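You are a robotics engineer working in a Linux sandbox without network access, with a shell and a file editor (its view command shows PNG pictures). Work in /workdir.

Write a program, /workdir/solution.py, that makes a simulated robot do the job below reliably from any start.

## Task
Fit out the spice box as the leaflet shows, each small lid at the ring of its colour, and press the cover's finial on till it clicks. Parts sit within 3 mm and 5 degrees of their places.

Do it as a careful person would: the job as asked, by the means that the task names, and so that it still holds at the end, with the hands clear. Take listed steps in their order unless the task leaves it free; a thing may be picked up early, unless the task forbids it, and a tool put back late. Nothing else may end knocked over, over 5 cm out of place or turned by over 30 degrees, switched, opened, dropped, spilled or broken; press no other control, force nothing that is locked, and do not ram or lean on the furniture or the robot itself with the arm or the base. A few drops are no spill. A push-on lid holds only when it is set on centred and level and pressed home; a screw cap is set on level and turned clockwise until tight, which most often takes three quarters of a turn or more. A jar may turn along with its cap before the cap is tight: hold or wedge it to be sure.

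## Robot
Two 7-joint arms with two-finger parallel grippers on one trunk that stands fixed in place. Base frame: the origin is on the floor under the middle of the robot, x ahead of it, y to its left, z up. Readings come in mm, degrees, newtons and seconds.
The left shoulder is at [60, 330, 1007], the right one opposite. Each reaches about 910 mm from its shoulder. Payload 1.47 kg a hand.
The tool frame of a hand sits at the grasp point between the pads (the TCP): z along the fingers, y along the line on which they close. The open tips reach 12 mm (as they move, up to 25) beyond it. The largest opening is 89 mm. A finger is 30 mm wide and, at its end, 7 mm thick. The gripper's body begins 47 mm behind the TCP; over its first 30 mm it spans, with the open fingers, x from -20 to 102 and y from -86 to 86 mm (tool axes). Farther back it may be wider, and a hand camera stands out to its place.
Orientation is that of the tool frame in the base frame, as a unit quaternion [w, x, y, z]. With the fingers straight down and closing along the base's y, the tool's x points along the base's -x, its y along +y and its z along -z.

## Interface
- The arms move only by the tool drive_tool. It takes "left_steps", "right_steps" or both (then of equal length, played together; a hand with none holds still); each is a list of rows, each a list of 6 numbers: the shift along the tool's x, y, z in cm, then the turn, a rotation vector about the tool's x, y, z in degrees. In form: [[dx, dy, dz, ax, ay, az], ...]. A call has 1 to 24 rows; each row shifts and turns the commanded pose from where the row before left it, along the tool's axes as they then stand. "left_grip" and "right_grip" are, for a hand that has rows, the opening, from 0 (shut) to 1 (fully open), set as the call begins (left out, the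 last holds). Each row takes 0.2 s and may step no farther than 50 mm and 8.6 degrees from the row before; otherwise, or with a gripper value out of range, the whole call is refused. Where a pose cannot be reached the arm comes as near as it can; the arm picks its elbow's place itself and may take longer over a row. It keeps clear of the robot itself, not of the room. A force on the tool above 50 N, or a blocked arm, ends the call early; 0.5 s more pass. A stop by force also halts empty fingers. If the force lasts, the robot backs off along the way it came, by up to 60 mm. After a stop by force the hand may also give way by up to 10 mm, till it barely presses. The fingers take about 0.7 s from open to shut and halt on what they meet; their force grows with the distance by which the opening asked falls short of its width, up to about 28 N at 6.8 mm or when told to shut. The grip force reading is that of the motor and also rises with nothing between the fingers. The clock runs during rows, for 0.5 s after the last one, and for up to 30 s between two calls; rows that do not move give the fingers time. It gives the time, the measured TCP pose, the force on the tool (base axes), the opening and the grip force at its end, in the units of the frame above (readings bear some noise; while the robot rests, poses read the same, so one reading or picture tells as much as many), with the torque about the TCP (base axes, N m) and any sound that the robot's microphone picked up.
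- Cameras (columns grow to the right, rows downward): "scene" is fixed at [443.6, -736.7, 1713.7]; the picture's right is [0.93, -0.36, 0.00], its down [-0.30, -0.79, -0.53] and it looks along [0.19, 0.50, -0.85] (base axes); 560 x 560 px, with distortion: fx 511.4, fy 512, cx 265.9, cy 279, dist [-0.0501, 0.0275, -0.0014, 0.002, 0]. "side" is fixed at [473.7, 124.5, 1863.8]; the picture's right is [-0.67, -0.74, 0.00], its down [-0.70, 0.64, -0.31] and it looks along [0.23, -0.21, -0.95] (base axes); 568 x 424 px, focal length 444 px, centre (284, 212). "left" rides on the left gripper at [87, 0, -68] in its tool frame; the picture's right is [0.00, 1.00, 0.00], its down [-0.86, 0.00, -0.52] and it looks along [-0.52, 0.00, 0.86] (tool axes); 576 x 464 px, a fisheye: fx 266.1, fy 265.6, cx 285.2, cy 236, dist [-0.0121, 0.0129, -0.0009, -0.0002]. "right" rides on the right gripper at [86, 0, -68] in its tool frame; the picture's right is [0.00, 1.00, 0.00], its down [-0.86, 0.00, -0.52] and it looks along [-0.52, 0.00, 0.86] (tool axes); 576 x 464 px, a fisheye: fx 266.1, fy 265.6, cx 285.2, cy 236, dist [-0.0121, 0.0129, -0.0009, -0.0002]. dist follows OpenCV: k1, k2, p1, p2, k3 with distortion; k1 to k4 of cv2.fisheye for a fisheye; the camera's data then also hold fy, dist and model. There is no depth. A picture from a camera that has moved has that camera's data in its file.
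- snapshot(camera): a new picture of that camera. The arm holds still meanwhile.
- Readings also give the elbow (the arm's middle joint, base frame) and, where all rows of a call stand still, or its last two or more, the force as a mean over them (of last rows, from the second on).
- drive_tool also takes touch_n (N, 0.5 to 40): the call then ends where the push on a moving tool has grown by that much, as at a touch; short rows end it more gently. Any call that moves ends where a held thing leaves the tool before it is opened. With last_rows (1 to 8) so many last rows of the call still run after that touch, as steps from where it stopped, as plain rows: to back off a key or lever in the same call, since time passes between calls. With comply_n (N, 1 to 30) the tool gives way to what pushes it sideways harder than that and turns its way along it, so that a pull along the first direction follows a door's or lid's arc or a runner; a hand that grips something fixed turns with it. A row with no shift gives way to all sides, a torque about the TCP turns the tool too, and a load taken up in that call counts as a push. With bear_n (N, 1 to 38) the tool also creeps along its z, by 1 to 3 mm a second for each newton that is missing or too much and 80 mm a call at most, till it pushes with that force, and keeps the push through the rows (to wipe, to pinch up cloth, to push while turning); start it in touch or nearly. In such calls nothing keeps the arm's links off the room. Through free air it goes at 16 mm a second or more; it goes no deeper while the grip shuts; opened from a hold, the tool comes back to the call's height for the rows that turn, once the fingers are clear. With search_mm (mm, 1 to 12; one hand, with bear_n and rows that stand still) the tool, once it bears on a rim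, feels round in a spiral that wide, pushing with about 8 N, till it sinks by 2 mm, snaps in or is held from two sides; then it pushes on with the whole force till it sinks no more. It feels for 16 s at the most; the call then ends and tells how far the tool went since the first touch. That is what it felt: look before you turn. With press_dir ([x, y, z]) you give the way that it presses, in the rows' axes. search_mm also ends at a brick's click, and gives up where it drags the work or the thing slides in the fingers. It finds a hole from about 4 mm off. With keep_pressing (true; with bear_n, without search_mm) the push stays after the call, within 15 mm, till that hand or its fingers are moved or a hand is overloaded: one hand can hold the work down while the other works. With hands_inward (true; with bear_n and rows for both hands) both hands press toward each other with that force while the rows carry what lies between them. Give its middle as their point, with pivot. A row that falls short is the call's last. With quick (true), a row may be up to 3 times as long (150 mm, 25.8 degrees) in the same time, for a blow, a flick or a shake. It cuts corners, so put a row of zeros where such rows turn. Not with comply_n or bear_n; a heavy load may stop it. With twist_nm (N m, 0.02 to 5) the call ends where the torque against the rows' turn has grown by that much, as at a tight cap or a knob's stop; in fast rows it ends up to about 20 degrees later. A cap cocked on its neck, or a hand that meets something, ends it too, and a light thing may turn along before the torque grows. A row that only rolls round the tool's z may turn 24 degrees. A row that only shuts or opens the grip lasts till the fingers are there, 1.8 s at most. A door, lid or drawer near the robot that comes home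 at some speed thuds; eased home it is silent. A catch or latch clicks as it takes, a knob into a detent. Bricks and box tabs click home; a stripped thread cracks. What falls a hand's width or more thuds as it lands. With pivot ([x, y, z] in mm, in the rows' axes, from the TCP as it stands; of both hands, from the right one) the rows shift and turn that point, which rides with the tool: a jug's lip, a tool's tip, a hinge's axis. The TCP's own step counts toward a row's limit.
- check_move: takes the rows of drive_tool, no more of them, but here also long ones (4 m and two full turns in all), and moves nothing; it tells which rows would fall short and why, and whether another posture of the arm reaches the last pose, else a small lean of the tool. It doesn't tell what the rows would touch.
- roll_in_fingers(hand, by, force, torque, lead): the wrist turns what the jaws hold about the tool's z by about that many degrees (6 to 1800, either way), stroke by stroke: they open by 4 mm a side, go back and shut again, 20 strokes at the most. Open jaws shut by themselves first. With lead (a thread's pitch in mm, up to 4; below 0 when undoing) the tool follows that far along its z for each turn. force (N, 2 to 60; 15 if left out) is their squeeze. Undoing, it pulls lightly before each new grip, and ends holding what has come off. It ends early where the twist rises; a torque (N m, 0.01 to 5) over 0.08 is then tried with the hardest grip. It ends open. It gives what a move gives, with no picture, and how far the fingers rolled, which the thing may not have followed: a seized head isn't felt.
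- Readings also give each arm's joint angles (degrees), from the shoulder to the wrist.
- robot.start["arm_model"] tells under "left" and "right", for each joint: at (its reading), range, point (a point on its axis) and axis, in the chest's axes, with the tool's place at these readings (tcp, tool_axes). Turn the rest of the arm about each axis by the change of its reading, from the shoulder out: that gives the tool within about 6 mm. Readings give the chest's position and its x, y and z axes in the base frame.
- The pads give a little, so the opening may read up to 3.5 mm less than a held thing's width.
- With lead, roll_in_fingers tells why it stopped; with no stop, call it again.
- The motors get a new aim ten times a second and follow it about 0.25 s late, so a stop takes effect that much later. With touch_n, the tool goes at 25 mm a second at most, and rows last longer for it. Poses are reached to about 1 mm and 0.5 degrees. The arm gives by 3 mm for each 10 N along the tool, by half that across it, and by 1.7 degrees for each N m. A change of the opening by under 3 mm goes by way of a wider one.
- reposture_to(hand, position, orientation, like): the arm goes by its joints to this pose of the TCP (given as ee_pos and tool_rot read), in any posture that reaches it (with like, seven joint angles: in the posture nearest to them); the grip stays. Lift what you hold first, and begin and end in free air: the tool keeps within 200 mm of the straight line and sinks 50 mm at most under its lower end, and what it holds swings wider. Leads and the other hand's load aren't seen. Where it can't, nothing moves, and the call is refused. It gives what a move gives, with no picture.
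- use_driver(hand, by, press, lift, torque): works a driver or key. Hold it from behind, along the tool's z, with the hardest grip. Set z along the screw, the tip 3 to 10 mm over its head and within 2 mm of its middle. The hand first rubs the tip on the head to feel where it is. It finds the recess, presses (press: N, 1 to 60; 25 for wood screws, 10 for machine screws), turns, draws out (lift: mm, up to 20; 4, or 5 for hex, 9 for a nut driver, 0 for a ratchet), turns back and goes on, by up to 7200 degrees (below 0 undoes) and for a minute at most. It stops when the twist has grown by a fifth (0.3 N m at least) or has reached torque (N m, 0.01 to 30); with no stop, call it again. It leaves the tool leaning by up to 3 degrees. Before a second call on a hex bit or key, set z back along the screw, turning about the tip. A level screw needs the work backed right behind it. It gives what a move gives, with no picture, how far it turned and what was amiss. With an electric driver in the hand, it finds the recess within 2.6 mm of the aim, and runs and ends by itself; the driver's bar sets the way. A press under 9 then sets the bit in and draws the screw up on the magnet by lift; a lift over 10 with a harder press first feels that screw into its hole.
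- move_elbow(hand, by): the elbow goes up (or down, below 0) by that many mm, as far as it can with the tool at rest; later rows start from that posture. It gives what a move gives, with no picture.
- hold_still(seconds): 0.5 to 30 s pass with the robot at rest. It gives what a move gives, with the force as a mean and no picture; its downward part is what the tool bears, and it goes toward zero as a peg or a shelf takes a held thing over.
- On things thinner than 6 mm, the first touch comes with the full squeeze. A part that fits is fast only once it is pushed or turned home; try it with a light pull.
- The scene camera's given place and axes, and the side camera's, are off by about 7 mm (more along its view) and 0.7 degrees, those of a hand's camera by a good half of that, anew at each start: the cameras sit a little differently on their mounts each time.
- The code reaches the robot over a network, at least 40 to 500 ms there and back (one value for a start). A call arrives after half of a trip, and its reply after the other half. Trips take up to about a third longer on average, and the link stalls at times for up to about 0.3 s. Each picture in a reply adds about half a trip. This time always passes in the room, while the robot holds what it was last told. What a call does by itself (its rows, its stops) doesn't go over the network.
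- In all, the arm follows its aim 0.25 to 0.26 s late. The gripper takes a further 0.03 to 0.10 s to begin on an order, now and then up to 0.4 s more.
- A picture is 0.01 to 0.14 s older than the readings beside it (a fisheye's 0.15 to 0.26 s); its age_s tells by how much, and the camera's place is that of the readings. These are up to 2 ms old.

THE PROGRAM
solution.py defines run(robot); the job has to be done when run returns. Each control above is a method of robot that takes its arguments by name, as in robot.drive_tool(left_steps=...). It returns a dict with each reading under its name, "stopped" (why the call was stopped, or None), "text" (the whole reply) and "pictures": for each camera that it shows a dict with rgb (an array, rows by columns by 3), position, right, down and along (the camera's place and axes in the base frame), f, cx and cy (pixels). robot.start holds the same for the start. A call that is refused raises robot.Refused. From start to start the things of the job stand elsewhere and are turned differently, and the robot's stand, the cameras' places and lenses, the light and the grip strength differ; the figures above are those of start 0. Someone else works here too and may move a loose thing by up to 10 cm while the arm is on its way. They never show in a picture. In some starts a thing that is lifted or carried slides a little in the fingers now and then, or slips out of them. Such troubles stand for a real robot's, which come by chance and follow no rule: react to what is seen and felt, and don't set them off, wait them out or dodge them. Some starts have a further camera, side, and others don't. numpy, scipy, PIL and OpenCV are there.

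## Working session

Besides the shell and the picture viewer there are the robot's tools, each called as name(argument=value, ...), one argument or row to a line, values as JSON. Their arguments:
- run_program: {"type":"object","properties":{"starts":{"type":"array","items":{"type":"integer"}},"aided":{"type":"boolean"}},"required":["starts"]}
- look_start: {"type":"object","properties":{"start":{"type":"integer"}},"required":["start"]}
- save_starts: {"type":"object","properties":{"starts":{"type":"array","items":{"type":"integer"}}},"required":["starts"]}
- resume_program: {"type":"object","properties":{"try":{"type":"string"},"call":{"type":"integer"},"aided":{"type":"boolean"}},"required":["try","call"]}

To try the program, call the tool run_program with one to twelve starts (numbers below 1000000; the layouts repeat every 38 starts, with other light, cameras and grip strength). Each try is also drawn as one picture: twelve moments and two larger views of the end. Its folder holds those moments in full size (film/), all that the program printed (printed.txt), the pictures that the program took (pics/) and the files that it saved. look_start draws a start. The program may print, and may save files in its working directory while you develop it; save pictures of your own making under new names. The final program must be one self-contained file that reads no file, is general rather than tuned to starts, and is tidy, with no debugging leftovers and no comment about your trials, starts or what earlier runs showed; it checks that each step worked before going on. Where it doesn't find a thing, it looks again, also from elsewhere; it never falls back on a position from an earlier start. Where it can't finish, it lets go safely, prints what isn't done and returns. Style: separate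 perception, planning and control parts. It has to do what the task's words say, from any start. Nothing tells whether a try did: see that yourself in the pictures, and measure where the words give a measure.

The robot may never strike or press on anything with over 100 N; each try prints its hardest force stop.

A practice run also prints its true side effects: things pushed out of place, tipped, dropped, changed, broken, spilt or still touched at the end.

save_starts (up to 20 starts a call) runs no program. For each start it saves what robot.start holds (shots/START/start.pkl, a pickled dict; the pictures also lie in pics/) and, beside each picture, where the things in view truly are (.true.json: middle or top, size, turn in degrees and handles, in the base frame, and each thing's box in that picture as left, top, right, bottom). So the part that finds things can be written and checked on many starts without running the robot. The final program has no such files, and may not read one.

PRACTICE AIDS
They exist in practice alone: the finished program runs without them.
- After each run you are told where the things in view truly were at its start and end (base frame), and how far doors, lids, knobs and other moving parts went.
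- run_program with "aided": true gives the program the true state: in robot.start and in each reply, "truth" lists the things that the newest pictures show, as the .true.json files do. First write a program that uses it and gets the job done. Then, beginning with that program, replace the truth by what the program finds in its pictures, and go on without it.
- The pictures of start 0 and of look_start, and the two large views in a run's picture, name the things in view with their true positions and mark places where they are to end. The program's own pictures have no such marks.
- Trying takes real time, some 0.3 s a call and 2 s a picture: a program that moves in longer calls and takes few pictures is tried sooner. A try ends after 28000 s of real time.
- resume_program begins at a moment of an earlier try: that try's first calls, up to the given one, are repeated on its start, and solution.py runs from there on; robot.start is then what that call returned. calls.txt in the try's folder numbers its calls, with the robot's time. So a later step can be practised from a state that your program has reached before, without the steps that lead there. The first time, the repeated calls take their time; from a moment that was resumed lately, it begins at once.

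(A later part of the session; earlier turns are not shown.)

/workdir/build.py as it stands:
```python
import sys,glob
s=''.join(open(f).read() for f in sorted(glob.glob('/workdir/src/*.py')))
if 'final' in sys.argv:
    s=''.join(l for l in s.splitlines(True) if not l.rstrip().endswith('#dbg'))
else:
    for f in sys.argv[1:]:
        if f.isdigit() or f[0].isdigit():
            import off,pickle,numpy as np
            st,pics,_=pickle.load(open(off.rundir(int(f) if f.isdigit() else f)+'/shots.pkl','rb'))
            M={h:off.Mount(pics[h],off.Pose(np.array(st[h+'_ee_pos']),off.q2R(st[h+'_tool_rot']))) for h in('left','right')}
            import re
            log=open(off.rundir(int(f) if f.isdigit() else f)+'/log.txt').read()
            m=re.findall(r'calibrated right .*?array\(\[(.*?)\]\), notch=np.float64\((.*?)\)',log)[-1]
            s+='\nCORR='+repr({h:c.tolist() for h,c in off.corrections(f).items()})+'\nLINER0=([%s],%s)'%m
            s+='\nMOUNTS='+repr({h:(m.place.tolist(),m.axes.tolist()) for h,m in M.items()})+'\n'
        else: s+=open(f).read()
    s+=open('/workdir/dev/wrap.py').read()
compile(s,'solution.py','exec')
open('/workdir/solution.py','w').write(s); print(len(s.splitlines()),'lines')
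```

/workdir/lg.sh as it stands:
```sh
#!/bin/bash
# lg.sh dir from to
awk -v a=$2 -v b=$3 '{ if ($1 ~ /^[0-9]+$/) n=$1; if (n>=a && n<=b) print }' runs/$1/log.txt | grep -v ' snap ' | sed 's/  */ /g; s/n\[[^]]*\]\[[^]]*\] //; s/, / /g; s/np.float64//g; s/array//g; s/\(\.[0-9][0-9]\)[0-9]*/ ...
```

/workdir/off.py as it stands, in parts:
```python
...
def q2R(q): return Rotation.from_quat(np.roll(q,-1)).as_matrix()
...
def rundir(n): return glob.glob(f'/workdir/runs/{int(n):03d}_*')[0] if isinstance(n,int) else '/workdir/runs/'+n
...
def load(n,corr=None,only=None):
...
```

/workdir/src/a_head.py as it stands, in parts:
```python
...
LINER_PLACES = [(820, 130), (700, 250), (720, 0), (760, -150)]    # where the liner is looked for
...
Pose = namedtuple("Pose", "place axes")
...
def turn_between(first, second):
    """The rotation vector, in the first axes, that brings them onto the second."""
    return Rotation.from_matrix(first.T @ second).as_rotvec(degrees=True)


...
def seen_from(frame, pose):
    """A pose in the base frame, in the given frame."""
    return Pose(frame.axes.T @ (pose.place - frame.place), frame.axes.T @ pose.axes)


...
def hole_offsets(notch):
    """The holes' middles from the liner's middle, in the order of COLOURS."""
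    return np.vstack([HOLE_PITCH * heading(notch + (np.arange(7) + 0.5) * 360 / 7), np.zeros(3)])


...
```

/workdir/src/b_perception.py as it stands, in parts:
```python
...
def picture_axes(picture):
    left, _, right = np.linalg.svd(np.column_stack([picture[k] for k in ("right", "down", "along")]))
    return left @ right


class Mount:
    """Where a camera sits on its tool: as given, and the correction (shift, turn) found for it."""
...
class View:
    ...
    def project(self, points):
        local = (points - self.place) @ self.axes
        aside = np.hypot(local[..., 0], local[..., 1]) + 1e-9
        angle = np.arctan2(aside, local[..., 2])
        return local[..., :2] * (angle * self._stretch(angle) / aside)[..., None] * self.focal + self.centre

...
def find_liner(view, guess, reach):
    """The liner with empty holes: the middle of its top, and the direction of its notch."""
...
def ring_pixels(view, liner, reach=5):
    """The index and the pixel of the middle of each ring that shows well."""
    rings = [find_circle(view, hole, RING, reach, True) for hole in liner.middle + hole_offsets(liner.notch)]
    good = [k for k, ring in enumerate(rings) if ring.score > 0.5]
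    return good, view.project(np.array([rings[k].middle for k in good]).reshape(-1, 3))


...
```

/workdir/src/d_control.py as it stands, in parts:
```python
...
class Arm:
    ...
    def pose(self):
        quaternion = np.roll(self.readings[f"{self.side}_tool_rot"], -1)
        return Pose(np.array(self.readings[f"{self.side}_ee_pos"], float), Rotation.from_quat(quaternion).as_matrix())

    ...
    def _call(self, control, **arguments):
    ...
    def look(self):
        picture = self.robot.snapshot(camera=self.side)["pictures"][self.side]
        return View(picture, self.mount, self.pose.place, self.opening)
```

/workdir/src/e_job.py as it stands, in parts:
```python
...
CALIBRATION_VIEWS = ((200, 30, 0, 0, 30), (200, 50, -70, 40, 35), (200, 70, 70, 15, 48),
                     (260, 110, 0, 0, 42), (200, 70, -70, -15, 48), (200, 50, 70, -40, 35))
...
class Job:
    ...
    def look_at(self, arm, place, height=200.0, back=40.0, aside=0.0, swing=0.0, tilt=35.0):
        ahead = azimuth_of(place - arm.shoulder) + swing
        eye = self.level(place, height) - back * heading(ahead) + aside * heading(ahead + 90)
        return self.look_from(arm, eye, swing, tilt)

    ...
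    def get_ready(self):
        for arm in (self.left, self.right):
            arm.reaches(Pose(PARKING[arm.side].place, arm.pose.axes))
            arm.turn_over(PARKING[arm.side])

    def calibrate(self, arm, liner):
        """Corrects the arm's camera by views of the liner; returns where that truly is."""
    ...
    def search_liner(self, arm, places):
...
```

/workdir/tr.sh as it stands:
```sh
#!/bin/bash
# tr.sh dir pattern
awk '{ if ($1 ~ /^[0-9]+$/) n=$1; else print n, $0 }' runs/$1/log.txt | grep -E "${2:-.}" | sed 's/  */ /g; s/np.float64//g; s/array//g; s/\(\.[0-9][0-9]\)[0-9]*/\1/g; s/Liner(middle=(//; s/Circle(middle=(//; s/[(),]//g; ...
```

run_program(
  starts=[3,28,4,5],
  aided=true,
)

```text
start 3: the program ran to its end; ended at 770 s after 489 calls; force stops 0; side effects: none; picture: runs/024_start3/film.png
truly, at the start (base frame, mm): spice box middle [770.0, -150.0, 755.0], turned -90.0 degrees; wooden liner middle [832.0, 108.0, 748.0], turned -73.0 degrees; spice cup middle [661.0, 304.0, 758.0], turned -98.0 degrees; white cup lid middle [682.0, -364.0, 753.0], turned -84.0 degrees; spice cup middle [570.0, 192.0, 758.0], turned -89.0 degrees; red cup lid middle [579.0, -463.0, 753.0], turned -103.0 degrees; spice cup middle [565.0, 81.0, 758.0], turned -100.0 degrees; orange cup lid middle [664.0, -585.0, 753.0], turned -117.0 degrees; spice cup middle [578.0, -33.0, 758.0], turned -109.0 degrees; yellow cup lid middle [575.0, -320.0, 753.0], turned -69.0 degrees; spice cup middle [584.0, 262.0, 758.0], turned -94.0 degrees; green cup lid middle [661.0, -482.0, 753.0], turned -83.0 degrees; spice cup middle [657.0, 194.0, 758.0], turned -101.0 degrees; blue cup lid middle [575.0, -583.0, 753.0], turned -74.0 degrees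; spice cup middle [637.0, 69.0, 758.0], turned -107.0 degrees; purple cup lid middle [586.0, -390.0, 753.0], turned -90.0 degrees
truly, at the end (base frame, mm): spice box middle [770.0, -150.0, 755.0], turned -90.0 degrees; wooden liner middle [769.0, -150.0, 752.0], turned -90.0 degrees; spice cup middle [701.0, -149.0, 762.0], turned -140.0 degrees; white cup lid middle [770.0, -149.0, 787.0], turned -67.0 degrees; spice cup middle [726.0, -97.0, 762.0], turned -112.0 degrees; red cup lid middle [831.0, -120.0, 787.0], turned -74.0 degrees; spice cup middle [785.0, -216.0, 762.0], turned -132.0 degrees; orange cup lid middle [785.0, -83.0, 787.0], turned -75.0 degrees; spice cup middle [832.0, -179.0, 762.0], turned -99.0 degrees; yellow cup lid middle [726.0, -97.0, 787.0], turned -50.0 degrees; spice cup middle [727.0, -204.0, 762.0], turned -134.0 degrees; green cup lid middle [702.0, -149.0, 787.0], turned -53.0 degrees; spice cup middle [770.0, -149.0, 762.0], turned -121.0 degrees; blue cup lid middle [727.0, -204.0, 787.0], turned -37.0 degrees; spice cup middle [784.0, -83.0, 762.0], turned -135.0 degrees; purple cup lid middle [786.0, -216.0, 787.0], turned -74.0 degrees
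solution.py:291: RuntimeWarning: divide by zero encountered in divide
  return (np.minimum(green, 2 * red - green) - blue) / (red + 15.0)
real 1012 cpu 89 clock 769.8 calls 489

start 28: the program ran to its end; ended at 801 s after 535 calls; force stops 0; side effects: none; picture: runs/024_start28/film.png
truly, at the start (base frame, mm): spice box middle [819.0, -154.0, 755.0], turned -92.0 degrees; wooden liner middle [835.0, 146.0, 748.0], turned -62.0 degrees; spice cup middle [596.0, 306.0, 758.0], turned -92.0 degrees; white cup lid middle [651.0, -393.0, 753.0], turned -96.0 degrees; spice cup middle [591.0, 162.0, 758.0], turned -77.0 degrees; red cup lid middle [574.0, -483.0, 753.0], turned -101.0 degrees; spice cup middle [562.0, 92.0, 758.0], turned -86.0 degrees; orange cup lid middle [652.0, -583.0, 753.0], turned -80.0 degrees; spice cup middle [618.0, -110.0, 758.0], turned -118.0 degrees; yellow cup lid middle [567.0, -269.0, 753.0], turned -95.0 degrees; spice cup middle [648.0, 239.0, 758.0], turned -84.0 degrees; green cup lid middle [652.0, -469.0, 753.0], turned -90.0 degrees; spice cup middle [663.0, 156.0, 758.0], turned -90.0 degrees; blue cup lid middle [576.0, -599.0, 753.0], turned -82.0 degrees; spice cup middle [582.0, -20.0, 758.0], turned -107.0 degrees; purple cup lid middle [576.0, -363.0, 753.0], turned -91.0 degrees
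truly, at the end (base frame, mm): spice box middle [819.0, -154.0, 755.0], turned -92.0 degrees; wooden liner middle [819.0, -153.0, 752.0], turned -92.0 degrees; spice cup middle [751.0, -151.0, 762.0], turned -139.0 degrees; white cup lid middle [820.0, -153.0, 787.0], turned -76.0 degrees; spice cup middle [777.0, -98.0, 762.0], turned -104.0 degrees; red cup lid middle [882.0, -125.0, 787.0], turned -70.0 degrees; spice cup middle [819.0, -153.0, 762.0], turned -112.0 degrees; orange cup lid middle [837.0, -87.0, 787.0], turned -39.0 degrees; spice cup middle [881.0, -126.0, 762.0], turned -126.0 degrees; yellow cup lid middle [778.0, -98.0, 787.0], turned -84.0 degrees; spice cup middle [775.0, -204.0, 762.0], turned -116.0 degrees; green cup lid middle [751.0, -152.0, 787.0], turned -63.0 degrees; spice cup middle [832.0, -220.0, 762.0], turned -120.0 degrees; blue cup lid middle [775.0, -204.0, 787.0], turned -44.0 degrees; spice cup middle [836.0, -87.0, 762.0], turned -131.0 degrees; purple cup lid middle [832.0, -220.0, 787.0], turned -80.0 degrees
solution.py:291: RuntimeWarning: divide by zero encountered in divide
  return (np.minimum(green, 2 * red - green) - blue) / (red + 15.0)
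Not done: cover, finial; the fallen cover is out of reach.
real 1116 cpu 118 clock 801.0 calls 535

start 4: the program ran to its end; ended at 746 s after 474 calls; force stops 0; side effects: none; picture: runs/024_start4/film.png
truly, at the start (base frame, mm): spice box middle [792.0, -149.0, 755.0], turned -92.0 degrees; wooden liner middle [887.0, 147.0, 748.0], turned -38.0 degrees; spice cup middle [664.0, 313.0, 758.0], turned -68.0 degrees; white cup lid middle [660.0, -382.0, 753.0], turned -89.0 degrees; spice cup middle [578.0, 196.0, 758.0], turned -89.0 degrees; red cup lid middle [564.0, -455.0, 753.0], turned -84.0 degrees; spice cup middle [585.0, 128.0, 758.0], turned -78.0 degrees; orange cup lid middle [666.0, -541.0, 753.0], turned -86.0 degrees; spice cup middle [588.0, -93.0, 758.0], turned -62.0 degrees; yellow cup lid middle [581.0, -314.0, 753.0], turned -99.0 degrees; spice cup middle [657.0, 228.0, 758.0], turned -100.0 degrees; green cup lid middle [646.0, -456.0, 753.0], turned -85.0 degrees; spice cup middle [664.0, 163.0, 758.0], turned -91.0 degrees; blue cup lid middle [593.0, -545.0, 753.0], turned -112.0 degrees; spice cup middle [567.0, 35.0, 758.0], turned -106.0 degrees; purple cup lid middle [592.0, -383.0, 753.0], turned -90.0 degrees
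truly, at the end (base frame, mm): spice box middle [792.0, -149.0, 755.0], turned -92.0 degrees; wooden liner middle [792.0, -149.0, 752.0], turned -92.0 degrees; spice cup middle [725.0, -147.0, 762.0], turned -118.0 degrees; spice cup middle [749.0, -202.0, 762.0], turned -124.0 degrees; red cup lid middle [854.0, -121.0, 787.0], turned -55.0 degrees; spice cup middle [793.0, -149.0, 762.0], turned -107.0 degrees; orange cup lid middle [809.0, -83.0, 787.0], turned -48.0 degrees; spice cup middle [855.0, -121.0, 762.0], turned -67.0 degrees; spice cup middle [752.0, -95.0, 762.0], turned -127.0 degrees; green cup lid middle [726.0, -147.0, 787.0], turned -58.0 degrees; spice cup middle [806.0, -215.0, 762.0], turned -121.0 degrees; blue cup lid middle [750.0, -202.0, 787.0], turned -79.0 degrees; spice cup middle [809.0, -83.0, 762.0], turned -134.0 degrees; purple cup lid middle [807.0, -215.0, 787.0], turned -76.0 degrees; spice cup middle [853.0, -180.0, 762.0], turned -46.0 degrees; black cup lid middle [854.0, -180.0, 787.0], turned -88.0 degrees
real 972 cpu 82 clock 746.1 calls 474

start 5: the program ran to its end; ended at 709 s after 492 calls; force stops 0; side effects: none; picture: runs/024_start5/film.png
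truly, at the start (base frame, mm): spice box middle [770.0, -153.0, 755.0], turned -91.0 degrees; wooden liner middle [805.0, 124.0, 748.0], turned -65.0 degrees; spice cup middle [567.0, 237.0, 758.0], turned -75.0 degrees; white cup lid middle [669.0, -369.0, 753.0], turned -99.0 degrees; spice cup middle [588.0, 162.0, 758.0], turned -104.0 degrees; red cup lid middle [583.0, -466.0, 753.0], turned -58.0 degrees; spice cup middle [585.0, 86.0, 758.0], turned -95.0 degrees; orange cup lid middle [710.0, -589.0, 753.0], turned -84.0 degrees; spice cup middle [588.0, 15.0, 758.0], turned -100.0 degrees; yellow cup lid middle [591.0, -252.0, 753.0], turned -56.0 degrees; spice cup middle [644.0, 246.0, 758.0], turned -70.0 degrees; green cup lid middle [666.0, -486.0, 753.0], turned -105.0 degrees; spice cup middle [662.0, 158.0, 758.0], turned -90.0 degrees; blue cup lid middle [637.0, -569.0, 753.0], turned -77.0 degrees; spice cup middle [657.0, 73.0, 758.0], turned -86.0 degrees; purple cup lid middle [577.0, -353.0, 753.0], turned -70.0 degrees
truly, at the end (base frame, mm): spice box middle [770.0, -152.0, 755.0], turned -91.0 degrees; wooden liner middle [770.0, -151.0, 752.0], turned -91.0 degrees; spice cup middle [703.0, -150.0, 762.0], turned -118.0 degrees; white cup lid middle [771.0, -152.0, 787.0], turned -82.0 degrees; spice cup middle [730.0, -98.0, 762.0], turned -127.0 degrees; red cup lid middle [832.0, -122.0, 787.0], turned -28.0 degrees; spice cup middle [785.0, -218.0, 762.0], turned -125.0 degrees; orange cup lid middle [787.0, -84.0, 787.0], turned -44.0 degrees; spice cup middle [832.0, -182.0, 762.0], turned -91.0 degrees; yellow cup lid middle [730.0, -98.0, 787.0], turned -45.0 degrees; spice cup middle [728.0, -204.0, 762.0], turned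 -105.0 degrees; green cup lid middle [703.0, -150.0, 787.0], turned -75.0 degrees; spice cup middle [771.0, -152.0, 762.0], turned -113.0 degrees; blue cup lid middle [728.0, -204.0, 787.0], turned -44.0 degrees; spice cup middle [786.0, -85.0, 762.0], turned -113.0 degrees; purple cup lid middle [785.0, -218.0, 787.0], turned -59.0 degrees
real 966 cpu 81 clock 709.4 calls 492
```

```bash
cd /workdir; for s in 3 28 4 5; do echo == $s; ./tr.sh 024_start$s 'TROUBLE|stand up|strays|finial gap|boss|force' 260; done
```

```text
== 3
147 TROUBLE fit_next the cup is not where it was 243.1
183 strays cup 0.74 [652. 138. 759.] 2 168 0.36 [651. 141. 763.] 95 -44 0.36 [648. 136. 762.] 93 -2 0.34 [650. 130. 770.] 129 59
453 boss [768.91 -150.53 824.39] score=0.81 0.68 [-0.27 -0.12 0.] [-1.11 -1.17 54.5]
457 boss [769.13 -150.48 824.39] score=0.81 0.67 [-0.47 0.1 0.] [-0.89 -1.11 54.5]
476 boss [768.95 -150.79 824.39] score=0.88
478 {'left_force': [-0.6 0.9 -1.0] 'left_grip_force': 0.0 'right_force': [0.2 -0.1 -1.1] 'right_grip_force': 23.9 'left_mean force': [-0.04 0.08 0.0] 'right_mean force': [0.06 0.06 -0.96]}
482 finial gap -0.39 snap 1.1 False
== 28
400 TROUBLE seat_cover the cover is not where it was 598.6
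422 strays boss 0.67 [842. -439. 800.] 1 -67 0.65 [845. -441. 786.] 157 -35 0.63 [845. -438. 786.] 152 36 0.62 [840. -440. 789.] 163 -105
440 TROUBLE seat_cover a part has slipped out of the fingers [840. -398.2 894.9] 652.1
462 strays boss 0.64 [846. -437. 786.] 152 -3 0.62 [843. -436. 802.] 1 91 0.59 [844. -439. 789.] 152 -68 0.53 [840. -436. 792.] 163 100
462 TROUBLE seat_cover the fallen cover is out of reach 679.8
484 strays boss 0.69 [847. -436. 787.] 150 -5 0.68 [843. -436. 800.] 2 -178 0.65 [845. -439. 787.] 151 -61 0.6 [844. -434. 788.] 152 55
484 TROUBLE seat_cover the fallen cover is out of reach 712.9
506 strays boss 0.69 [846. -437. 785.] 156 4 0.68 [843. -437. 799.] 3 69 0.64 [844. -440. 786.] 152 -81 0.57 [846. -439. 792.] 134 -18
506 TROUBLE seat_cover the fallen cover is out of reach 750.0
531 strays boss 0.7 [846. -437. 787.] 151 -5 0.69 [843. -437. 800.] 1 80 0.61 [843. -440. 788.] 154 -83 0.6 [844. -434. 787.] 153 64
531 TROUBLE seat_cover the fallen cover is out of reach 790.9
== 4
210 TROUBLE fit_next the cup is not where it was 344.0
246 strays cup 0.85 [583. 334. 758.] 1 -8 0.39 [583. 327. 767.] 123 74 0.37 [582. 328. 763.] 97 67 0.36 [588. 337. 765.] 21 -144
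439 boss [793.48 -149.16 824.43] score=0.83 0.81 [-0.38 0.11 0.] [0.6 -0.02 54.5]
443 boss [793.46 -148.95 824.43] score=0.84 0.83 [-0.42 -0.48 0.] [0.58 0.18 54.5]
462 boss [793.38 -149.15 824.43] score=0.77
464 {'left_force': [-0.1 0.1 -0.2] 'left_grip_force': 0.0 'right_force': [-0.5 0.0 -1.0] 'right_grip_force': 27.6 'left_mean force': [0.04 -0.04 0.03] 'right_mean force': [-0.15 -0.14 -0.83]}
467 finial gap -0.4 snap 1.0 False
== 5
63 TROUBLE measure_box the views of the liner don't agree 105.3
82 TROUBLE measure_box the views of the liner don't agree 136.1
451 boss [770.45 -151.96 824.55] score=0.70 0.72 [-0.76 0.53 0.] [-0.37 -0.18 54.5]
455 boss [770.23 -152.37 824.55] score=0.67 0.75 [-0.05 0.55 0.] [-0.59 -0.59 54.5]
474 boss [770.16 -152.01 824.55] score=0.78
476 {'left_force': [-0.2 0.0 0.4] 'left_grip_force': 0.1 'right_force': [-0.5 0.3 -0.4] 'right_grip_force': 27.6 'left_mean force': [0.05 0.01 -0.1] 'right_mean force': [-0.23 0.05 -0.75]}
481 finial gap -0.7 0.4 False
484 {'left_force': [-0.5 -0.3 -0.4] 'left_grip_force': 0.0 'right_force': [1.3 0.3 -1.0] 'right_grip_force': 28.2 'left_mean force': [-0.05 0.09 0.05] 'right_mean force': [0.37 -0.05 -0.69]}
485 finial gap -2.1 snap 0.4 False
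```

View /workdir/runs/024_start28/film.png

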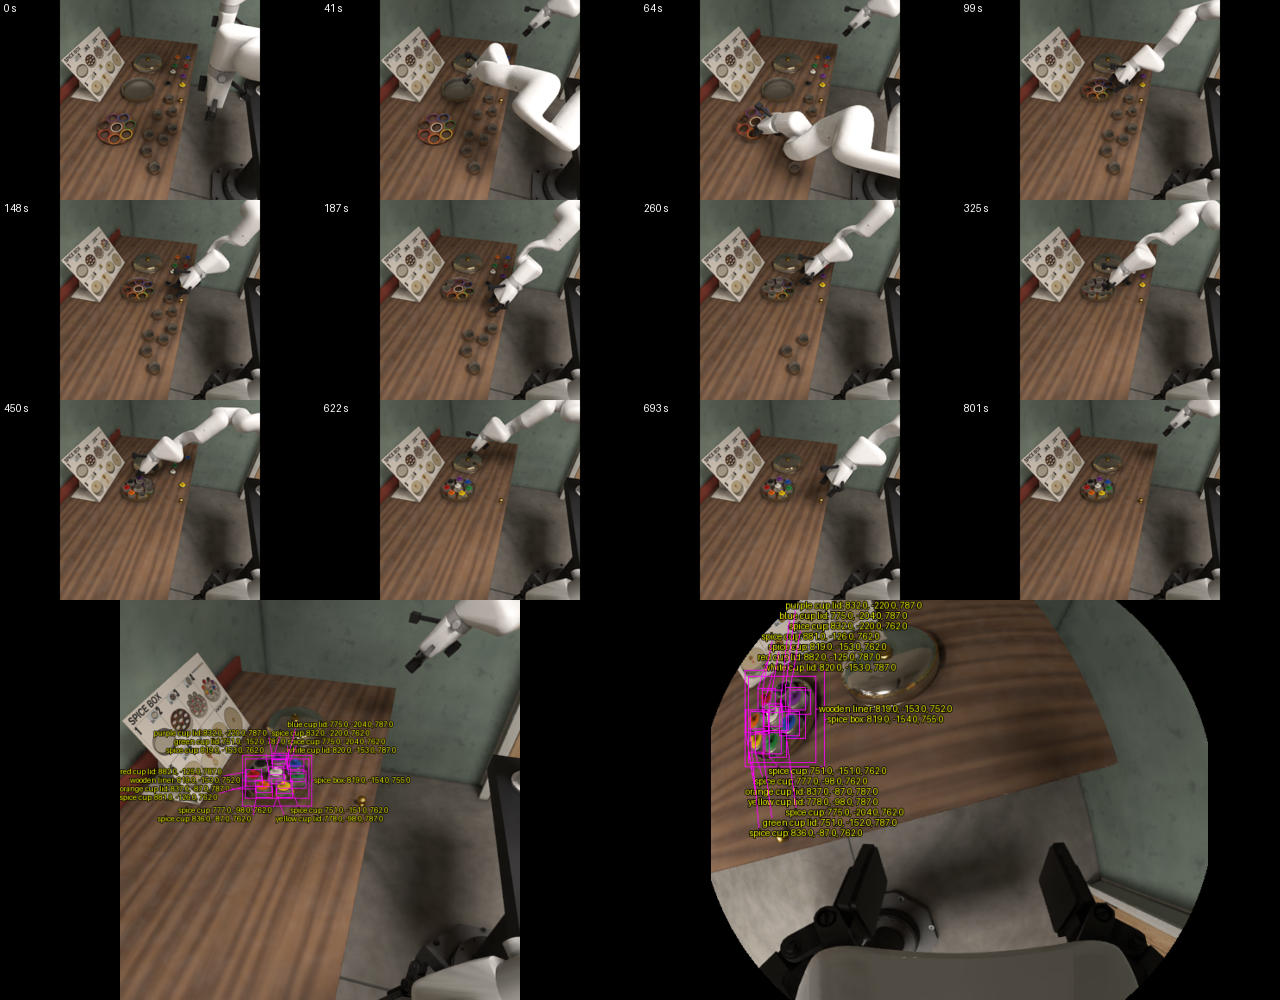

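```bash
cd /workdir && ./lg.sh 024_start28 393 442 210 | grep -v "hole" | cut -c1-200; echo; ./tr.sh 024_start5 'calibrated|# liner|liner ' 230 | head -20; cat mont.py; cat off.py | head -60
```

```text
393 590.4 r 7 {'grip': 1.0} [722.9 -83.2 860.4] F [0.4 0.2 -0.5] o 88.8 0.1 [ 18 35 2 104 -5 3 4] 
395 592.1 r 5 {'grip': 1.0} [681.9 -181.8 861.9] F [0.0 0.0 -1.1] o 88.8 0.1 [ 15 26 -3 124 -5 -15 5] 
397 595.7 r 5 {'grip': 1.0} [778.1 -163.8 861.2] F [0.1 0.2 0.1] o 88.8 0.1 [11 40 2 93 -5 12 4] 
 # rim Circle(middle=([ 818.43 -153.15 769.34]) score=0.69) Liner(middle=([ 819.2  -152.74 759.34]) notch=(-1.68) score=0.81)
399 598.6 r 9 {'grip': 0.56} [800.6 -434.2 863.0] F [-0.3 -0.2 0.1] o 49.5 0.1 [-9 42 1 92 0 9 0] 
 # pick cover Circle(middle=([ 842.69 -440.45 801.84]) score=0.52) [ 0.69 -0.45 62.5 ] 38 -8.01
 # TROUBLE seat_cover the cover is not where it was 598.6
401 599.5 l 1 [428.2 520.5 1017.7] F [-0.1 -0.2 -0.8] o 88.8 0.0 [-17 -36 -12 154 -5 26 -5] 
402 600.7 r 2 [801.0 -432.6 902.0] F [0.3 -0.4 0.3] o 49.5 0.0 [-8 38 1 91 0 13 0] 
403 604.9 r 18 {'grip': 1.0} [535.2 224.7 896.2] F [1.4 0.5 -0.5] o 88.8 0.1 [ 42 36 8 94 -14 16 10] 
405 606.8 r 6 {'grip': 1.0} [532.4 77.3 895.8] F [-0.3 0.0 0.0] o 88.8 0.0 [ 32 18 7 122 -12 5 10] 
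407 608.7 r 6 {'grip': 1.0} [531.5 -64.1 895.5] F [-1.1 0.4 0.0] o 88.8 0.1 [ 21 6 7 140 -7 0 6] 
409 610.6 r 6 {'grip': 1.0} [530.8 -208.4 900.4] F [0.5 -0.1 0.6] o 88.8 0.1 [ 16 -4 -1 151 2 -2 -2] 
411 612.5 r 6 {'grip': 1.0} [524.6 -372.4 896.1] F [0.3 -0.4 1.2] o 88.8 0.1 [ -6 -7 0 155 -6 -3 6] 
413 614.5 r 6 {'grip': 1.0} [526.0 -550.5 896.5] F [-0.3 0.3 -0.9] o 88.8 0.2 [-14 1 -10 145 5 -2 -4] 
 # part cover [ 841. -439.] 0.4 
 # part finial [ 555. -126.] 0.24 
415 621.4 r 9 {'grip': 1.0} [804.0 -432.6 859.9] F [0.0 -0.1 0.7] o 88.8 0.1 [-4 43 -5 88 8 14 -5] 
417 623.2 r 5 {'grip': 1.0} [750.4 -513.4 855.9] F [-0.1 -0.1 -0.2] o 88.8 0.0 [-11 37 -3 102 10 4 -7] 
419 625.1 r 6 {'grip': 1.0} [780.1 -339.8 858.4] F [-0.2 0.0 -0.3] o 88.8 0.1 [ 2 38 -2 100 7 4 -5] 
421 626.8 r 5 {'grip': 1.0} [700.7 -419.5 855.3] F [-0.3 -0.1 0.2] o 88.8 0.1 [-10 28 4 122 7 -15 -7] 
 # strays boss ((0.67) ([ 842. -439. 800.]) 1 -67) ((0.65) ([ 845. -441. 786.]) 157 -35) ((0.63) ([ 845. -438. 786.]) 152 36) ((0.62) ([ 840. -440. 789.]) 163 -105)
423 632.2 r 8 {'grip': 1.0} [767.2 -164.8 872.2] F [0.2 0.3 0.1] o 88.8 0.0 [16 37 -3 96 6 12 -4] 
425 633.7 r 3 {'grip': 1.0} [777.8 -162.9 862.0] F [0.5 -0.1 0.4] o 88.8 0.0 [16 40 -4 92 6 12 -4] 
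427 635.4 r 5 {'grip': 1.0} [763.6 -260.5 860.3] F [-0.7 -0.3 -0.4] o 88.8 0.0 [ 8 35 -2 103 8 4 -7] 
429 637.5 r 7 {'grip': 1.0} [723.2 -77.8 860.5] F [0.5 0.6 0.4] o 88.8 0.0 [ 23 36 -2 103 5 3 -3] 
431 639.3 r 5 {'grip': 1.0} [682.6 -187.7 858.4] F [0.2 0.1 -0.6] o 88.8 0.1 [ 11 27 3 124 4 -15 -5] 
433 642.9 r 5 {'grip': 1.0} [777.1 -160.3 862.8] F [-0.2 -0.5 -0.3] o 88.8 0.1 [16 40 -2 93 4 12 -3] 
 # rim Circle(middle=([ 818.4  -153.4  769.34]) score=0.69) Liner(middle=([ 819.22 -153.02 759.34]) notch=(-1.72) score=0.80)
435 645.6 r 9 {'grip': 0.56} [797.4 -432.9 863.1] F [-0.4 -0.2 -0.8] o 49.4 0.0 [-5 41 -3 93 9 8 -7] 
 # pick cover Circle(middle=([ 842.66 -439.04 801.84]) score=0.56) [ 1.66 -0.04 62.5 ] 38 -7.95
437 647.0 r 3 [840.6 -439.6 846.4] F [0.5 -0.1 -0.6] o 49.4 0.0 [-4 52 -4 77 8 14 -5] 
438 648.9 r 7 {'touch_n': 4} [839.2 -438.0 822.8] F [0.7 0.2 0.5] o 49.4 0.1 [-5 54 -4 78 8 11 -6] 
439 650.1 r 1 {'grip': 0.0} [839.1 -438.1 822.5] F [-0.4 -0.1 0.5] o 23.4 25.8 [-5 54 -3 78 8 11 -6] 
440 652.1 r 18 [840.0 -398.2 894.9] F [0.9 1.4 0.2] o 0.0 20.7 [-1 46 -5 79 10 17 -7] row 7 (right hand): the held thing left the tool; the commanded pose is now 
 # TROUBLE seat_cover a part has slipped out of the fingers [ 840. -398.2 894.9] 652.1
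441 652.9 l 1 [428.3 520.4 1017.6] F [-0.3 -0.2 -1.0] o 88.8 0.0 [-17 -36 -12 154 -5 26 -5] 
442 653.9 r 2 [839.7 -401.2 899.8] F [-0.2 -0.3 -0.4] o 0.0 21.3 [-1 45 -6 79 10 18 -7] 

6 liner [801. 125. 764.] notch=25.5 score=0.74
18 calibrated left [4.8 -1.19 -0.9 -0.17 -0.03 0.01] [805.47 124.66 756.89] notch=24.99 score=0.68 0.25
24 liner [805.47 124.66 764.89] notch=25.5 score=0.80
24 liner_pose 8 0.06 [805.96 124.25 756.06] 0.35
29 liner_pose 8 0.04 [805.49 124.62 756.8] 0.2
35 liner_pose 8 0.06 [769.07 -150.02 803.95] 1.87
42 liner_pose 8 0.06 [769.87 -151.43 760.61] 0.24
42 liner gap -0.49 [-0.45 1.26 -0.27] [-0.23 -0.05 -0.4]
45 liner [769.32 -150.69 764.89] notch=-0.42 score=0.83
45 liner_pose 8 0.1 [770.58 -151.38 759.33] 1.19
47 liner_pose 8 0.02 [770.3 -151.6 761.17] 0.22
48 liner seated? 0.72 [-0.67 -0.42 9.71] 20.29 0.22
51 liner [770.32 -154.69 764.89] notch=-0.42 score=0.86
63 calibrated right [-4.67 -3.82 8.9 -0.16 0.23 0.24] [769.71 -151.71 759.9] notch=-0.51 score=0.85 1.32
63 TROUBLE measure_box the views of the liner don't agree 105.3
67 liner [770.32 -154.69 764.89] notch=-0.42 score=0.85
82 calibrated right [-4.53 -3.73 8.61 -0.04 0.1 0.24] [769.94 -151.38 760.18] notch=-0.50 score=0.85 1.38
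82 TROUBLE measure_box the views of the liner don't agree 136.1
86 liner [770.32 -153.69 764.89] notch=-0.42 score=0.85
98 calibrated right [-4.89 -2.59 8.61 -0.08 -0.12 0.13] [769.61 -151.8  760.05] notch=-0.40 score=0.84 0.42
import cv2,numpy as np,sys
def mont(ims,cols,size=None):
    h=max(i.shape[0] for i in ims); w=max(i.shape[1] for i in ims)
    rows=(len(ims)+cols-1)//cols
    o=np.zeros((rows*h,cols*w,3),np.uint8)
    for k,i in enumerate(ims):
        o[k//cols*h:k//cols*h+i.shape[0],k%cols*w:k%cols*w+i.shape[1]]=i
    return o
import pickle,time,sys,glob,os,json
exec(''.join(open(f).read() for f in sorted(glob.glob('/workdir/src/*.py'))))
from mont import mont
np.set_printoptions(suppress=True,precision=2,linewidth=190)
def trace(*a): print('  #',*a)
def q2R(q): return Rotation.from_quat(np.roll(q,-1)).as_matrix()
def save(f,im): cv2.imwrite(f,np.clip(im,0,255).astype(np.uint8)[...,::-1])
def rundir(n): return glob.glob(f'/workdir/runs/{int(n):03d}_*')[0] if isinstance(n,int) else '/workdir/runs/'+n
def corrections(n):
    import re
    out=[]
    for l in open(rundir(n)+'/log.txt'):
        m=re.search(r'calibrated (\w+ )?\[(.*?)\]',l)
        if m: out.append(((m.group(1) or '').strip(),np.array(m.group(2).split(),float)))
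    return {(h or ('left','right')[min(i,1)]):c for i,(h,c) in enumerate(out)}
def load(n,corr=None,only=None):
    d=rundir(n); st,pics,shots=pickle.load(open(d+'/shots.pkl','rb'))
    M={h:Mount(pics[h],Pose(np.array(st[h+'_ee_pos']),q2R(st[h+'_tool_rot']))) for h in('left','right')}
    if os.path.exists(d+'/mounts.pkl'):
        for h,(p,a) in pickle.load(open(d+'/mounts.pkl','rb')).items(): M[h].place,M[h].axes=np.array(p),np.array(a)
    for h,c in (corrections(n) if corr is None else corr).items(): M[h].correction=np.array(c,float)
    V={}; files=sorted(f for f in glob.glob(d+'/pics/*.png') if not os.path.basename(f).startswith('000'))
    files=files[len(files)-len(shots):]
    for f,(k,c,p,tcp,o,truth) in zip(files,shots):
        if c in M and (only is None or k in only):
            V[k]=View(dict(p,rgb=cv2.imread(f)[...,::-1]),M[c],np.array(tcp),o); V[k].truth=truth; V[k].cam=c; V[k].opening=o
    return V
def truth(s):
    t={}
    for f in glob.glob(f'/workdir/shots/{s%38}/pics/*.true.json'):
        for x in json.load(open(f))['things']: t[(x['name'],tuple(x['centre']))]=x
    return list(t.values())
def ortho(v,mid,half,step=0.25): return v.sample(grid_around(np.array(mid,float),half,step))[0][::-1,::-1]
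def polar(v,mid,r0,r1,step=0.1,n=1080):
    return v.sample(np.array(mid,float)+heading(np.linspace(-180,180,n,endpoint=False))[None]*np.arange(r0,r1,step)[:,None,None])[0]
```

```bash
cd /workdir && ./lg.sh 024_start5 49 98 150 | head -50; cat > t14.py <<'E'
from off import *
V=load('024_start5',only=range(52,99))
for ks in ([53,55,57,59,61,63],):
    ks=[k for k in V if 51<k<=63][-6:]
    views=[V[k] for k in ks]
    L=[find_liner(v,np.array([770,-152,760.]),130) for v in views]
    c,l,w=calibrate(views,L); print(ks,c,l,w)
    for v,li in zip(views,L):
        g,p=ring_pixels(v,li); print(len(g),(v.project((l.middle+hole_offsets(l.notch))[g])-p).mean(0))
E
python3 t14.py
```

```text
49 88.1 l 21 {'grip': 1.0} [431.4 518.0 1018.5] F [-0.1 -0.3 0.6] o 88.6 0.1 [ -2 -38 -26 153 -23 28 9] 
50 90.9 r 11 {'grip': 1.0} [694.1 -172.2 895.4] F [-0.3 -0.4 0.0] o 88.9 0.1 [ 3 23 10 115 -17 8 13] 
 # liner Liner(middle=([ 770.32 -154.69 764.89]) notch=(-0.42) score=0.86)
52 93.1 r 5 {'grip': 1.0} [703.8 -173.7 842.1] F [0.0 0.0 0.5] o 88.9 0.1 [ 4 31 9 109 -16 10 12] 
54 95.9 r 11 {'grip': 1.0} [775.5 -259.0 834.6] F [0.8 0.2 0.4] o 88.9 0.1 [-32 54 44 87 -13 27 -46] 
56 98.5 r 10 {'grip': 1.0} [670.5 -130.7 832.2] F [-0.2 0.4 1.0] o 88.9 0.0 [-18 38 35 123 -3 -20 -27] 
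58 100.6 r 7 {'grip': 1.0} [648.6 -184.9 893.1] F [0.4 -0.4 -0.1] o 88.9 0.0 [ 14 17 4 130 21 -9 -19] 
60 102.6 r 7 {'grip': 1.0} [693.2 -223.0 830.8] F [0.5 -1.0 -0.5] o 88.9 0.1 [ 32 36 -14 120 37 -22 -10] 
62 105.3 r 10 {'grip': 1.0} [724.0 -62.5 839.2] F [-0.7 0.0 0.2] o 88.9 0.1 [ 71 66 -62 86 44 34 29] 
 # calibrated right [-4.67 -3.82 8.9 -0.16 0.23 0.24] Liner(middle=([ 769.71 -151.71 759.9 ]) notch=(-0.51) score=0.85) 1.32
 # TROUBLE measure_box the views of the liner don't agree 105.3
64 111.1 l 1 [431.5 517.5 1018.5] F [0.0 1.0 -0.6] o 88.6 0.1 [ -2 -38 -26 153 -23 28 9] 
65 112.2 r 3 [726.0 -61.9 899.6] F [-1.1 0.9 0.1] o 88.9 0.0 [ 72 61 -65 84 40 39 29] 
66 114.2 r 7 {'grip': 1.0} [692.8 -172.5 896.2] F [0.1 0.5 -0.6] o 88.9 0.0 [ 53 30 -40 111 54 16 -40] 
 # liner Liner(middle=([ 770.32 -154.69 764.89]) notch=(-0.42) score=0.85)
68 116.4 r 5 {'grip': 1.0} [703.1 -173.9 839.3] F [0.3 0.5 0.2] o 88.9 0.1 [ 49 39 -37 105 57 20 -40] 
70 119.2 r 11 {'grip': 1.0} [779.0 -259.8 836.9] F [0.2 -0.2 -0.8] o 88.9 0.1 [ 15 46 -20 82 62 43 -87] 
72 121.9 r 10 {'grip': 1.0} [667.5 -129.5 832.8] F [0.5 0.2 1.1] o 88.9 0.1 [ 29 30 -10 109 118 14 -124] 
73 123.6 r 6 {'grip': 1.0} [601.0 -153.3 942.1] F [-0.4 -0.4 0.2] o 88.9 0.1 [ 29 5 -7 128 94 8 -100] 
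74 127.3 r 0 [604.0 -153.1 942.4] F [0.0 -0.7 -1.2] o 88.9 0.0 [-52 20 60 132 -61 -9 30] 
75 129.3 r 7 [671.1 -131.5 830.3] F [-0.4 -0.3 1.1] o 88.9 0.0 [ -4 36 12 119 -41 -23 15] 
77 131.3 r 7 {'grip': 1.0} [646.2 -186.8 895.5] F [-0.4 -0.3 1.3] o 88.9 0.0 [ 11 16 -2 130 -26 -9 23] 
79 133.4 r 7 {'grip': 1.0} [694.2 -222.4 831.4] F [1.0 -0.3 -0.1] o 88.9 0.0 [ 46 39 -38 123 -2 -20 32] 
81 136.1 r 10 {'grip': 1.0} [725.6 -58.1 836.7] F [-0.6 -1.3 0.2] o 88.9 0.0 [ 59 53 -43 87 10 28 48] 
 # calibrated right [-4.53 -3.73 8.61 -0.04 0.1 0.24] Liner(middle=([ 769.94 -151.38 760.18]) notch=(-0.50) score=0.85) 1.38
 # TROUBLE measure_box the views of the liner don't agree 136.1
83 142.6 l 1 [431.6 517.5 1018.3] F [0.6 0.4 0.2] o 88.6 0.1 [ -2 -38 -26 153 -23 28 9] 
84 143.8 r 3 [725.4 -60.5 901.5] F [0.7 1.2 -0.2] o 88.9 0.0 [ 61 47 -45 86 8 34 46] 
85 145.7 r 7 {'grip': 1.0} [692.2 -173.7 894.9] F [-0.4 0.1 0.6] o 88.9 0.1 [ 23 23 -8 115 15 7 -12] 
 # liner Liner(middle=([ 770.32 -153.69 764.89]) notch=(-0.42) score=0.85)
87 148.0 r 5 {'grip': 1.0} [702.2 -170.0 838.0] F [0.0 -0.6 0.0] o 88.9 0.0 [ 22 32 -8 109 15 10 -11] 
89 150.8 r 11 {'grip': 1.0} [778.8 -258.4 835.3] F [0.7 0.4 0.4] o 88.9 0.1 [-17 47 24 86 19 28 -66] 
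91 153.4 r 10 {'grip': 1.0} [672.7 -133.5 834.3] F [-0.3 0.2 0.6] o 88.9 0.1 [-26 44 53 120 34 -20 -68] 
93 155.6 r 7 {'grip': 1.0} [645.9 -182.9 893.0] F [-0.2 -0.3 1.4] o 88.9 0.0 [ 20 18 4 124 61 -8 -55] 
95 157.6 r 7 {'grip': 1.0} [693.8 -222.1 830.2] F [-0.3 -0.7 0.0] o 88.9 0.1 [ 9 38 17 113 60 -32 -44] 
97 160.9 r 10 {'grip': 1.0} [724.0 -59.8 837.6] F [0.4 0.0 -1.1] o 88.9 0.1 [ 71 67 -63 85 46 34 28] 
 # calibrated right [-4.89 -2.59 8.61 -0.08 -0.12 0.13] Liner(middle=([ 769.61 -151.8  760.05]) notch=(-0.40) score=0.84) 0.42
[53, 55, 57, 59, 61, 63] [-4.73 -3.8   8.9  -0.14  0.22  0.25] Liner(middle=array([ 769.72, -151.72,  759.9 ]), notch=np.float64(-0.5157126334171156), score=0.8980954885482788) 1.348274893634628
8 [-0.46  0.06]
8 [-0.15 -0.13]
8 [ 0.01 -0.17]
8 [1.23 0.2 ]
8 [ 0.34 -0.03]
8 [-0.29 -0.08]
```

```bash
cd /workdir && cat > t15.py <<'E'
from off import *
for n in ('024_start5','024_start3','024_start4','024_start28'):
    d=rundir(n); st,pics,shots=pickle.load(open(d+'/shots.pkl','rb'))
    M={h:Mount(pics[h],Pose(np.array(st[h+'_ee_pos']),q2R(st[h+'_tool_rot']))) for h in('left','right')}
    out=[]
    for k,c,p,tcp,o,tr in shots:
        A=picture_axes(p)@M[c].axes.T
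        dd=np.array(p['position'])-A@M[c].place-tcp
        out.append((k,np.linalg.norm(dd),np.linalg.norm(turn_between(A,q2R(tr[1]))),p.get('age_s')))
    out=np.array(out,float)
    print(n,np.percentile(out[:,1:],[50,90,99],axis=0)); print(out[np.argsort(-out[:,1])[:4]]); 
    if n.endswith('t5'): print(out[(out[:,0]>50)&(out[:,0]<100)]); print(p)
E
python3 t15.py
```

```text
024_start5 [[4.16 0.21 0.18]
 [4.41 0.26 0.19]
 [4.52 0.29 0.2 ]]
[[299.     4.56   0.18   0.18]
 [349.     4.54   0.14   0.19]
 [100.     4.49   0.21   0.18]
 [259.     4.47   0.24   0.18]]
[[51.    3.94  0.23  0.17]
 [53.    4.02  0.22  0.19]
 [55.    3.89  0.14  0.18]
 [57.    4.16  0.13  0.17]
 [59.    4.16  0.29  0.19]
 [61.    4.06  0.17  0.19]
 [63.    4.23  0.14  0.18]
 [67.    4.22  0.17  0.19]
 [69.    4.22  0.21  0.18]
 [71.    3.64  0.25  0.18]
 [76.    4.13  0.19  0.18]
 [78.    4.15  0.14  0.19]
 [80.    4.41  0.17  0.17]
 [82.    4.34  0.11  0.18]
 [86.    4.15  0.21  0.18]
 [88.    4.22  0.17  0.17]
 [90.    4.14  0.1   0.17]
 [92.    4.06  0.18  0.18]
 [94.    4.45  0.23  0.19]
 [96.    4.45  0.23  0.18]
 [98.    4.18  0.25  0.19]]
{'position': array([ 617.1, -193.5,  961.9]), 'right': array([ 0.24, -0.97, -0.  ]), 'down': array([-0.81, -0.2 , -0.56]), 'along': array([ 0.54,  0.13, -0.83]), 'f': 266.1, 'cx': 285.2, 'cy': 236.0, 'fy': 265.6, 'dist': array([-0.01,  0.01, -0.  , -0.  ]), 'model': 'fisheye', 'age_s': 0.18}
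024_start3 [[2.49 0.12 0.18]
 [2.77 0.18 0.19]
 [3.09 0.23 0.2 ]]
[[ 67.     3.25   0.14   0.19]
 [209.     3.12   0.1    0.17]
 [282.     3.06   0.1    0.19]
 [228.     3.04   0.12   0.18]]
024_start4 [[2.83 0.13 0.18]
 [3.17 0.18 0.2 ]
 [3.65 0.21 0.2 ]]
[[162.     4.13   0.08   0.17]
 [139.     3.74   0.06   0.17]
 [426.     3.52   0.12   0.18]
 [ 59.     3.43   0.17   0.2 ]]
024_start28 [[2.74 0.12 0.22]
 [3.02 0.18 0.23]
 [3.25 0.22 0.23]]
[[434.     3.36   0.12   0.23]
 [398.     3.3    0.1    0.23]
 [404.     3.23   0.19   0.22]
 [316.     3.21   0.17   0.21]]
```

```bash
cd /workdir && grep -h calibrated runs/019*/log.txt runs/024*/log.txt | awk '{print $3,$NF}' | tr '\n' ' '; cat > t14.py <<'E'
from off import *
V=load('024_start5',only=range(52,99))
for ks in ([69,71,76,78,80,82],[88,90,92,94,96,98]):
    views=[V[k] for k in ks]
    L=[find_liner(v,np.array([770,-152,760.]),130) for v in views]
    c,l,w=calibrate(views,L); print(ks,c,l,w)
    for v,li in zip(views,L):
        g,p=ring_pixels(v,li); print(len(g),(v.project((l.middle+hole_offsets(l.notch))[g])-p).mean(0))
d=rundir('024_start5'); st,pics,shots=pickle.load(open(d+'/shots.pkl','rb'))
M={h:Mount(pics[h],Pose(np.array(st[h+'_ee_pos']),q2R(st[h+'_tool_rot']))) for h in('left','right')}
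for k,c,p,tcp,o,tr in shots:
    if 50<k<100:
        A=picture_axes(p)@M[c].axes.T
        print(k,A.T@(np.array(p['position'])-A@M[c].place-tcp),turn_between(A,q2R(tr[1])))
E
python3 t14.py; grep -E '^(56|58|77|93) ' runs/024_start5/log.txt | cut -c1-150
```

```text
left 0.87 right 0.36 left 0.36 right 0.33 left 0.53 right 0.33 left 0.43 right 0.3 left 0.37 right 0.51 left 0.33 right 0.78 left 0.41 right 0.39 left 0.33 right 0.23 left 0.29 right 0.39 left 0.25 right 1.32 right 1.38 right 0.42 [69, 71, 76, 78, 80, 82] [-4.55 -3.71  8.59 -0.03  0.1   0.24] Liner(middle=array([ 769.95, -151.38,  760.22]), notch=np.float64(-0.5019193296291345), score=0.8967158198356628) 1.382909090605401
8 [-0.05 -0.04]
8 [-0.07  0.05]
8 [-0.23 -0.21]
8 [1.36 0.01]
8 [-0.06 -0.06]
8 [-0.15  0.01]
[88, 90, 92, 94, 96, 98] [-4.79 -2.64  8.48 -0.08 -0.12  0.16] Liner(middle=array([ 769.62, -151.75,  760.24]), notch=np.float64(-0.42828259552205294), score=0.8912741541862488) 0.4301865872950529
8 [-0.1  0. ]
8 [ 0.2 -0. ]
8 [0.03 0.02]
8 [-0.35 -0.06]
8 [ 0.23 -0.21]
8 [0.04 0.02]
51 [3.38 1.86 0.76] [ 0.07 -0.22  0.  ]
53 [3.28 2.17 0.82] [ 0.07 -0.19  0.08]
55 [2.82 2.66 0.29] [ 0.06 -0.1   0.08]
57 [3.15 2.59 0.81] [ 0.02 -0.1  -0.07]
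59 [3.41 2.05 1.2 ] [ 0.15 -0.24  0.04]
61 [3.56 1.32 1.44] [ 0.09 -0.13 -0.06]
63 [3.9  1.1  1.19] [ 0.01 -0.14 -0.03]
67 [3.53 2.2  0.75] [ 0.15 -0.09 -0.02]
69 [3.49 2.32 0.46] [ 0.07 -0.2  -0.01]
71 [2.69 2.42 0.4 ] [ 0.2 -0.1 -0.1]
76 [3.1  2.58 0.88] [ 0.01 -0.17  0.07]
78 [3.54 1.77 1.24] [ 0.01 -0.14  0.01]
80 [3.67 1.74 1.71] [ 0.07 -0.15 -0.02]
82 [3.98 1.34 1.07] [ 0.06 -0.09  0.02]
86 [3.43 1.99 1.23] [ 0.11 -0.18 -0.01]
88 [3.52 2.22 0.68] [ 0.02 -0.17 -0.01]
90 [2.82 3.02 0.21] [ 0.04 -0.09  0.02]
92 [3.   2.51 1.06] [ 0.09 -0.15  0.03]
94 [3.74 2.15 1.1 ] [ 0.12 -0.19  0.01]
96 [3.91 1.77 1.18] [ 0.12 -0.17 -0.09]
98 [3.83 1.24 1.11] [ 0.02 -0.24 -0.04]
56 98.5 r 10 {'grip': 1.0} [670.5, -130.7, 832.2] n[-1.8  1.2  0.5][0.  0.1 0.1] F [-0.2, 0.4, 1.0] o 88.9 0.0 [-18  38  35 123  -3 -20 -27]  
58 100.6 r 7 {'grip': 1.0} [648.6, -184.9, 893.1] n[0.  2.2 0.4][0.1 0.4 0.2] F [0.4, -0.4, -0.1] o 88.9 0.0 [ 14  17   4 130  21  -9 -19]  
77 131.3 r 7 {'grip': 1.0} [646.2, -186.8, 895.5] n[-0.6 -1.3  0.1][ 0.   0.1 -0.1] F [-0.4, -0.3, 1.3] o 88.9 0.0 [ 11  16  -2 130 -26  -9  23]  
93 155.6 r 7 {'grip': 1.0} [645.9, -182.9, 893.0] n[ 0.4 -0.3  0. ][-0.   0.1  0.2] F [-0.2, -0.3, 1.4] o 88.9 0.0 [ 20  18   4 124  61  -8 -55]  
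```

```bash
cd /workdir && cat > dev/x8.py <<'E'


def run(robot):
    job = Job(robot)
    job.get_ready()
    arm = job.left
    liner, _ = job.search_liner(arm, LINER_PLACES)
    for rep in range(3):
        A, B = [], []
        for stance in CALIBRATION_VIEWS:
            a = job.look_at(arm, liner.middle, *stance)
            p0 = arm.pose
            arm._call(robot.hold_still, seconds=1.0)
            b = arm.look()
            l = find_liner(a, liner.middle, 130)
            (g, pa), (h, pb) = ring_pixels(a, l), ring_pixels(b, l)
            print(np.mean(pb - pa, axis=0) if g == h else "?", seen_from(p0, arm.pose).place, turn_between(p0.axes, arm.pose.axes), np.round(arm.readings["left_joint angles"][4:6]))
            A.append(a); B.append(b)
        for views in (A, B):
            c, l, miss = calibrate(views, [find_liner(view, liner.middle, 130) for view in views])
            print("  ", c, l.middle, round(miss, 2))
E
python3 build.py dev/x8.py
```

```text
1828 lines
```

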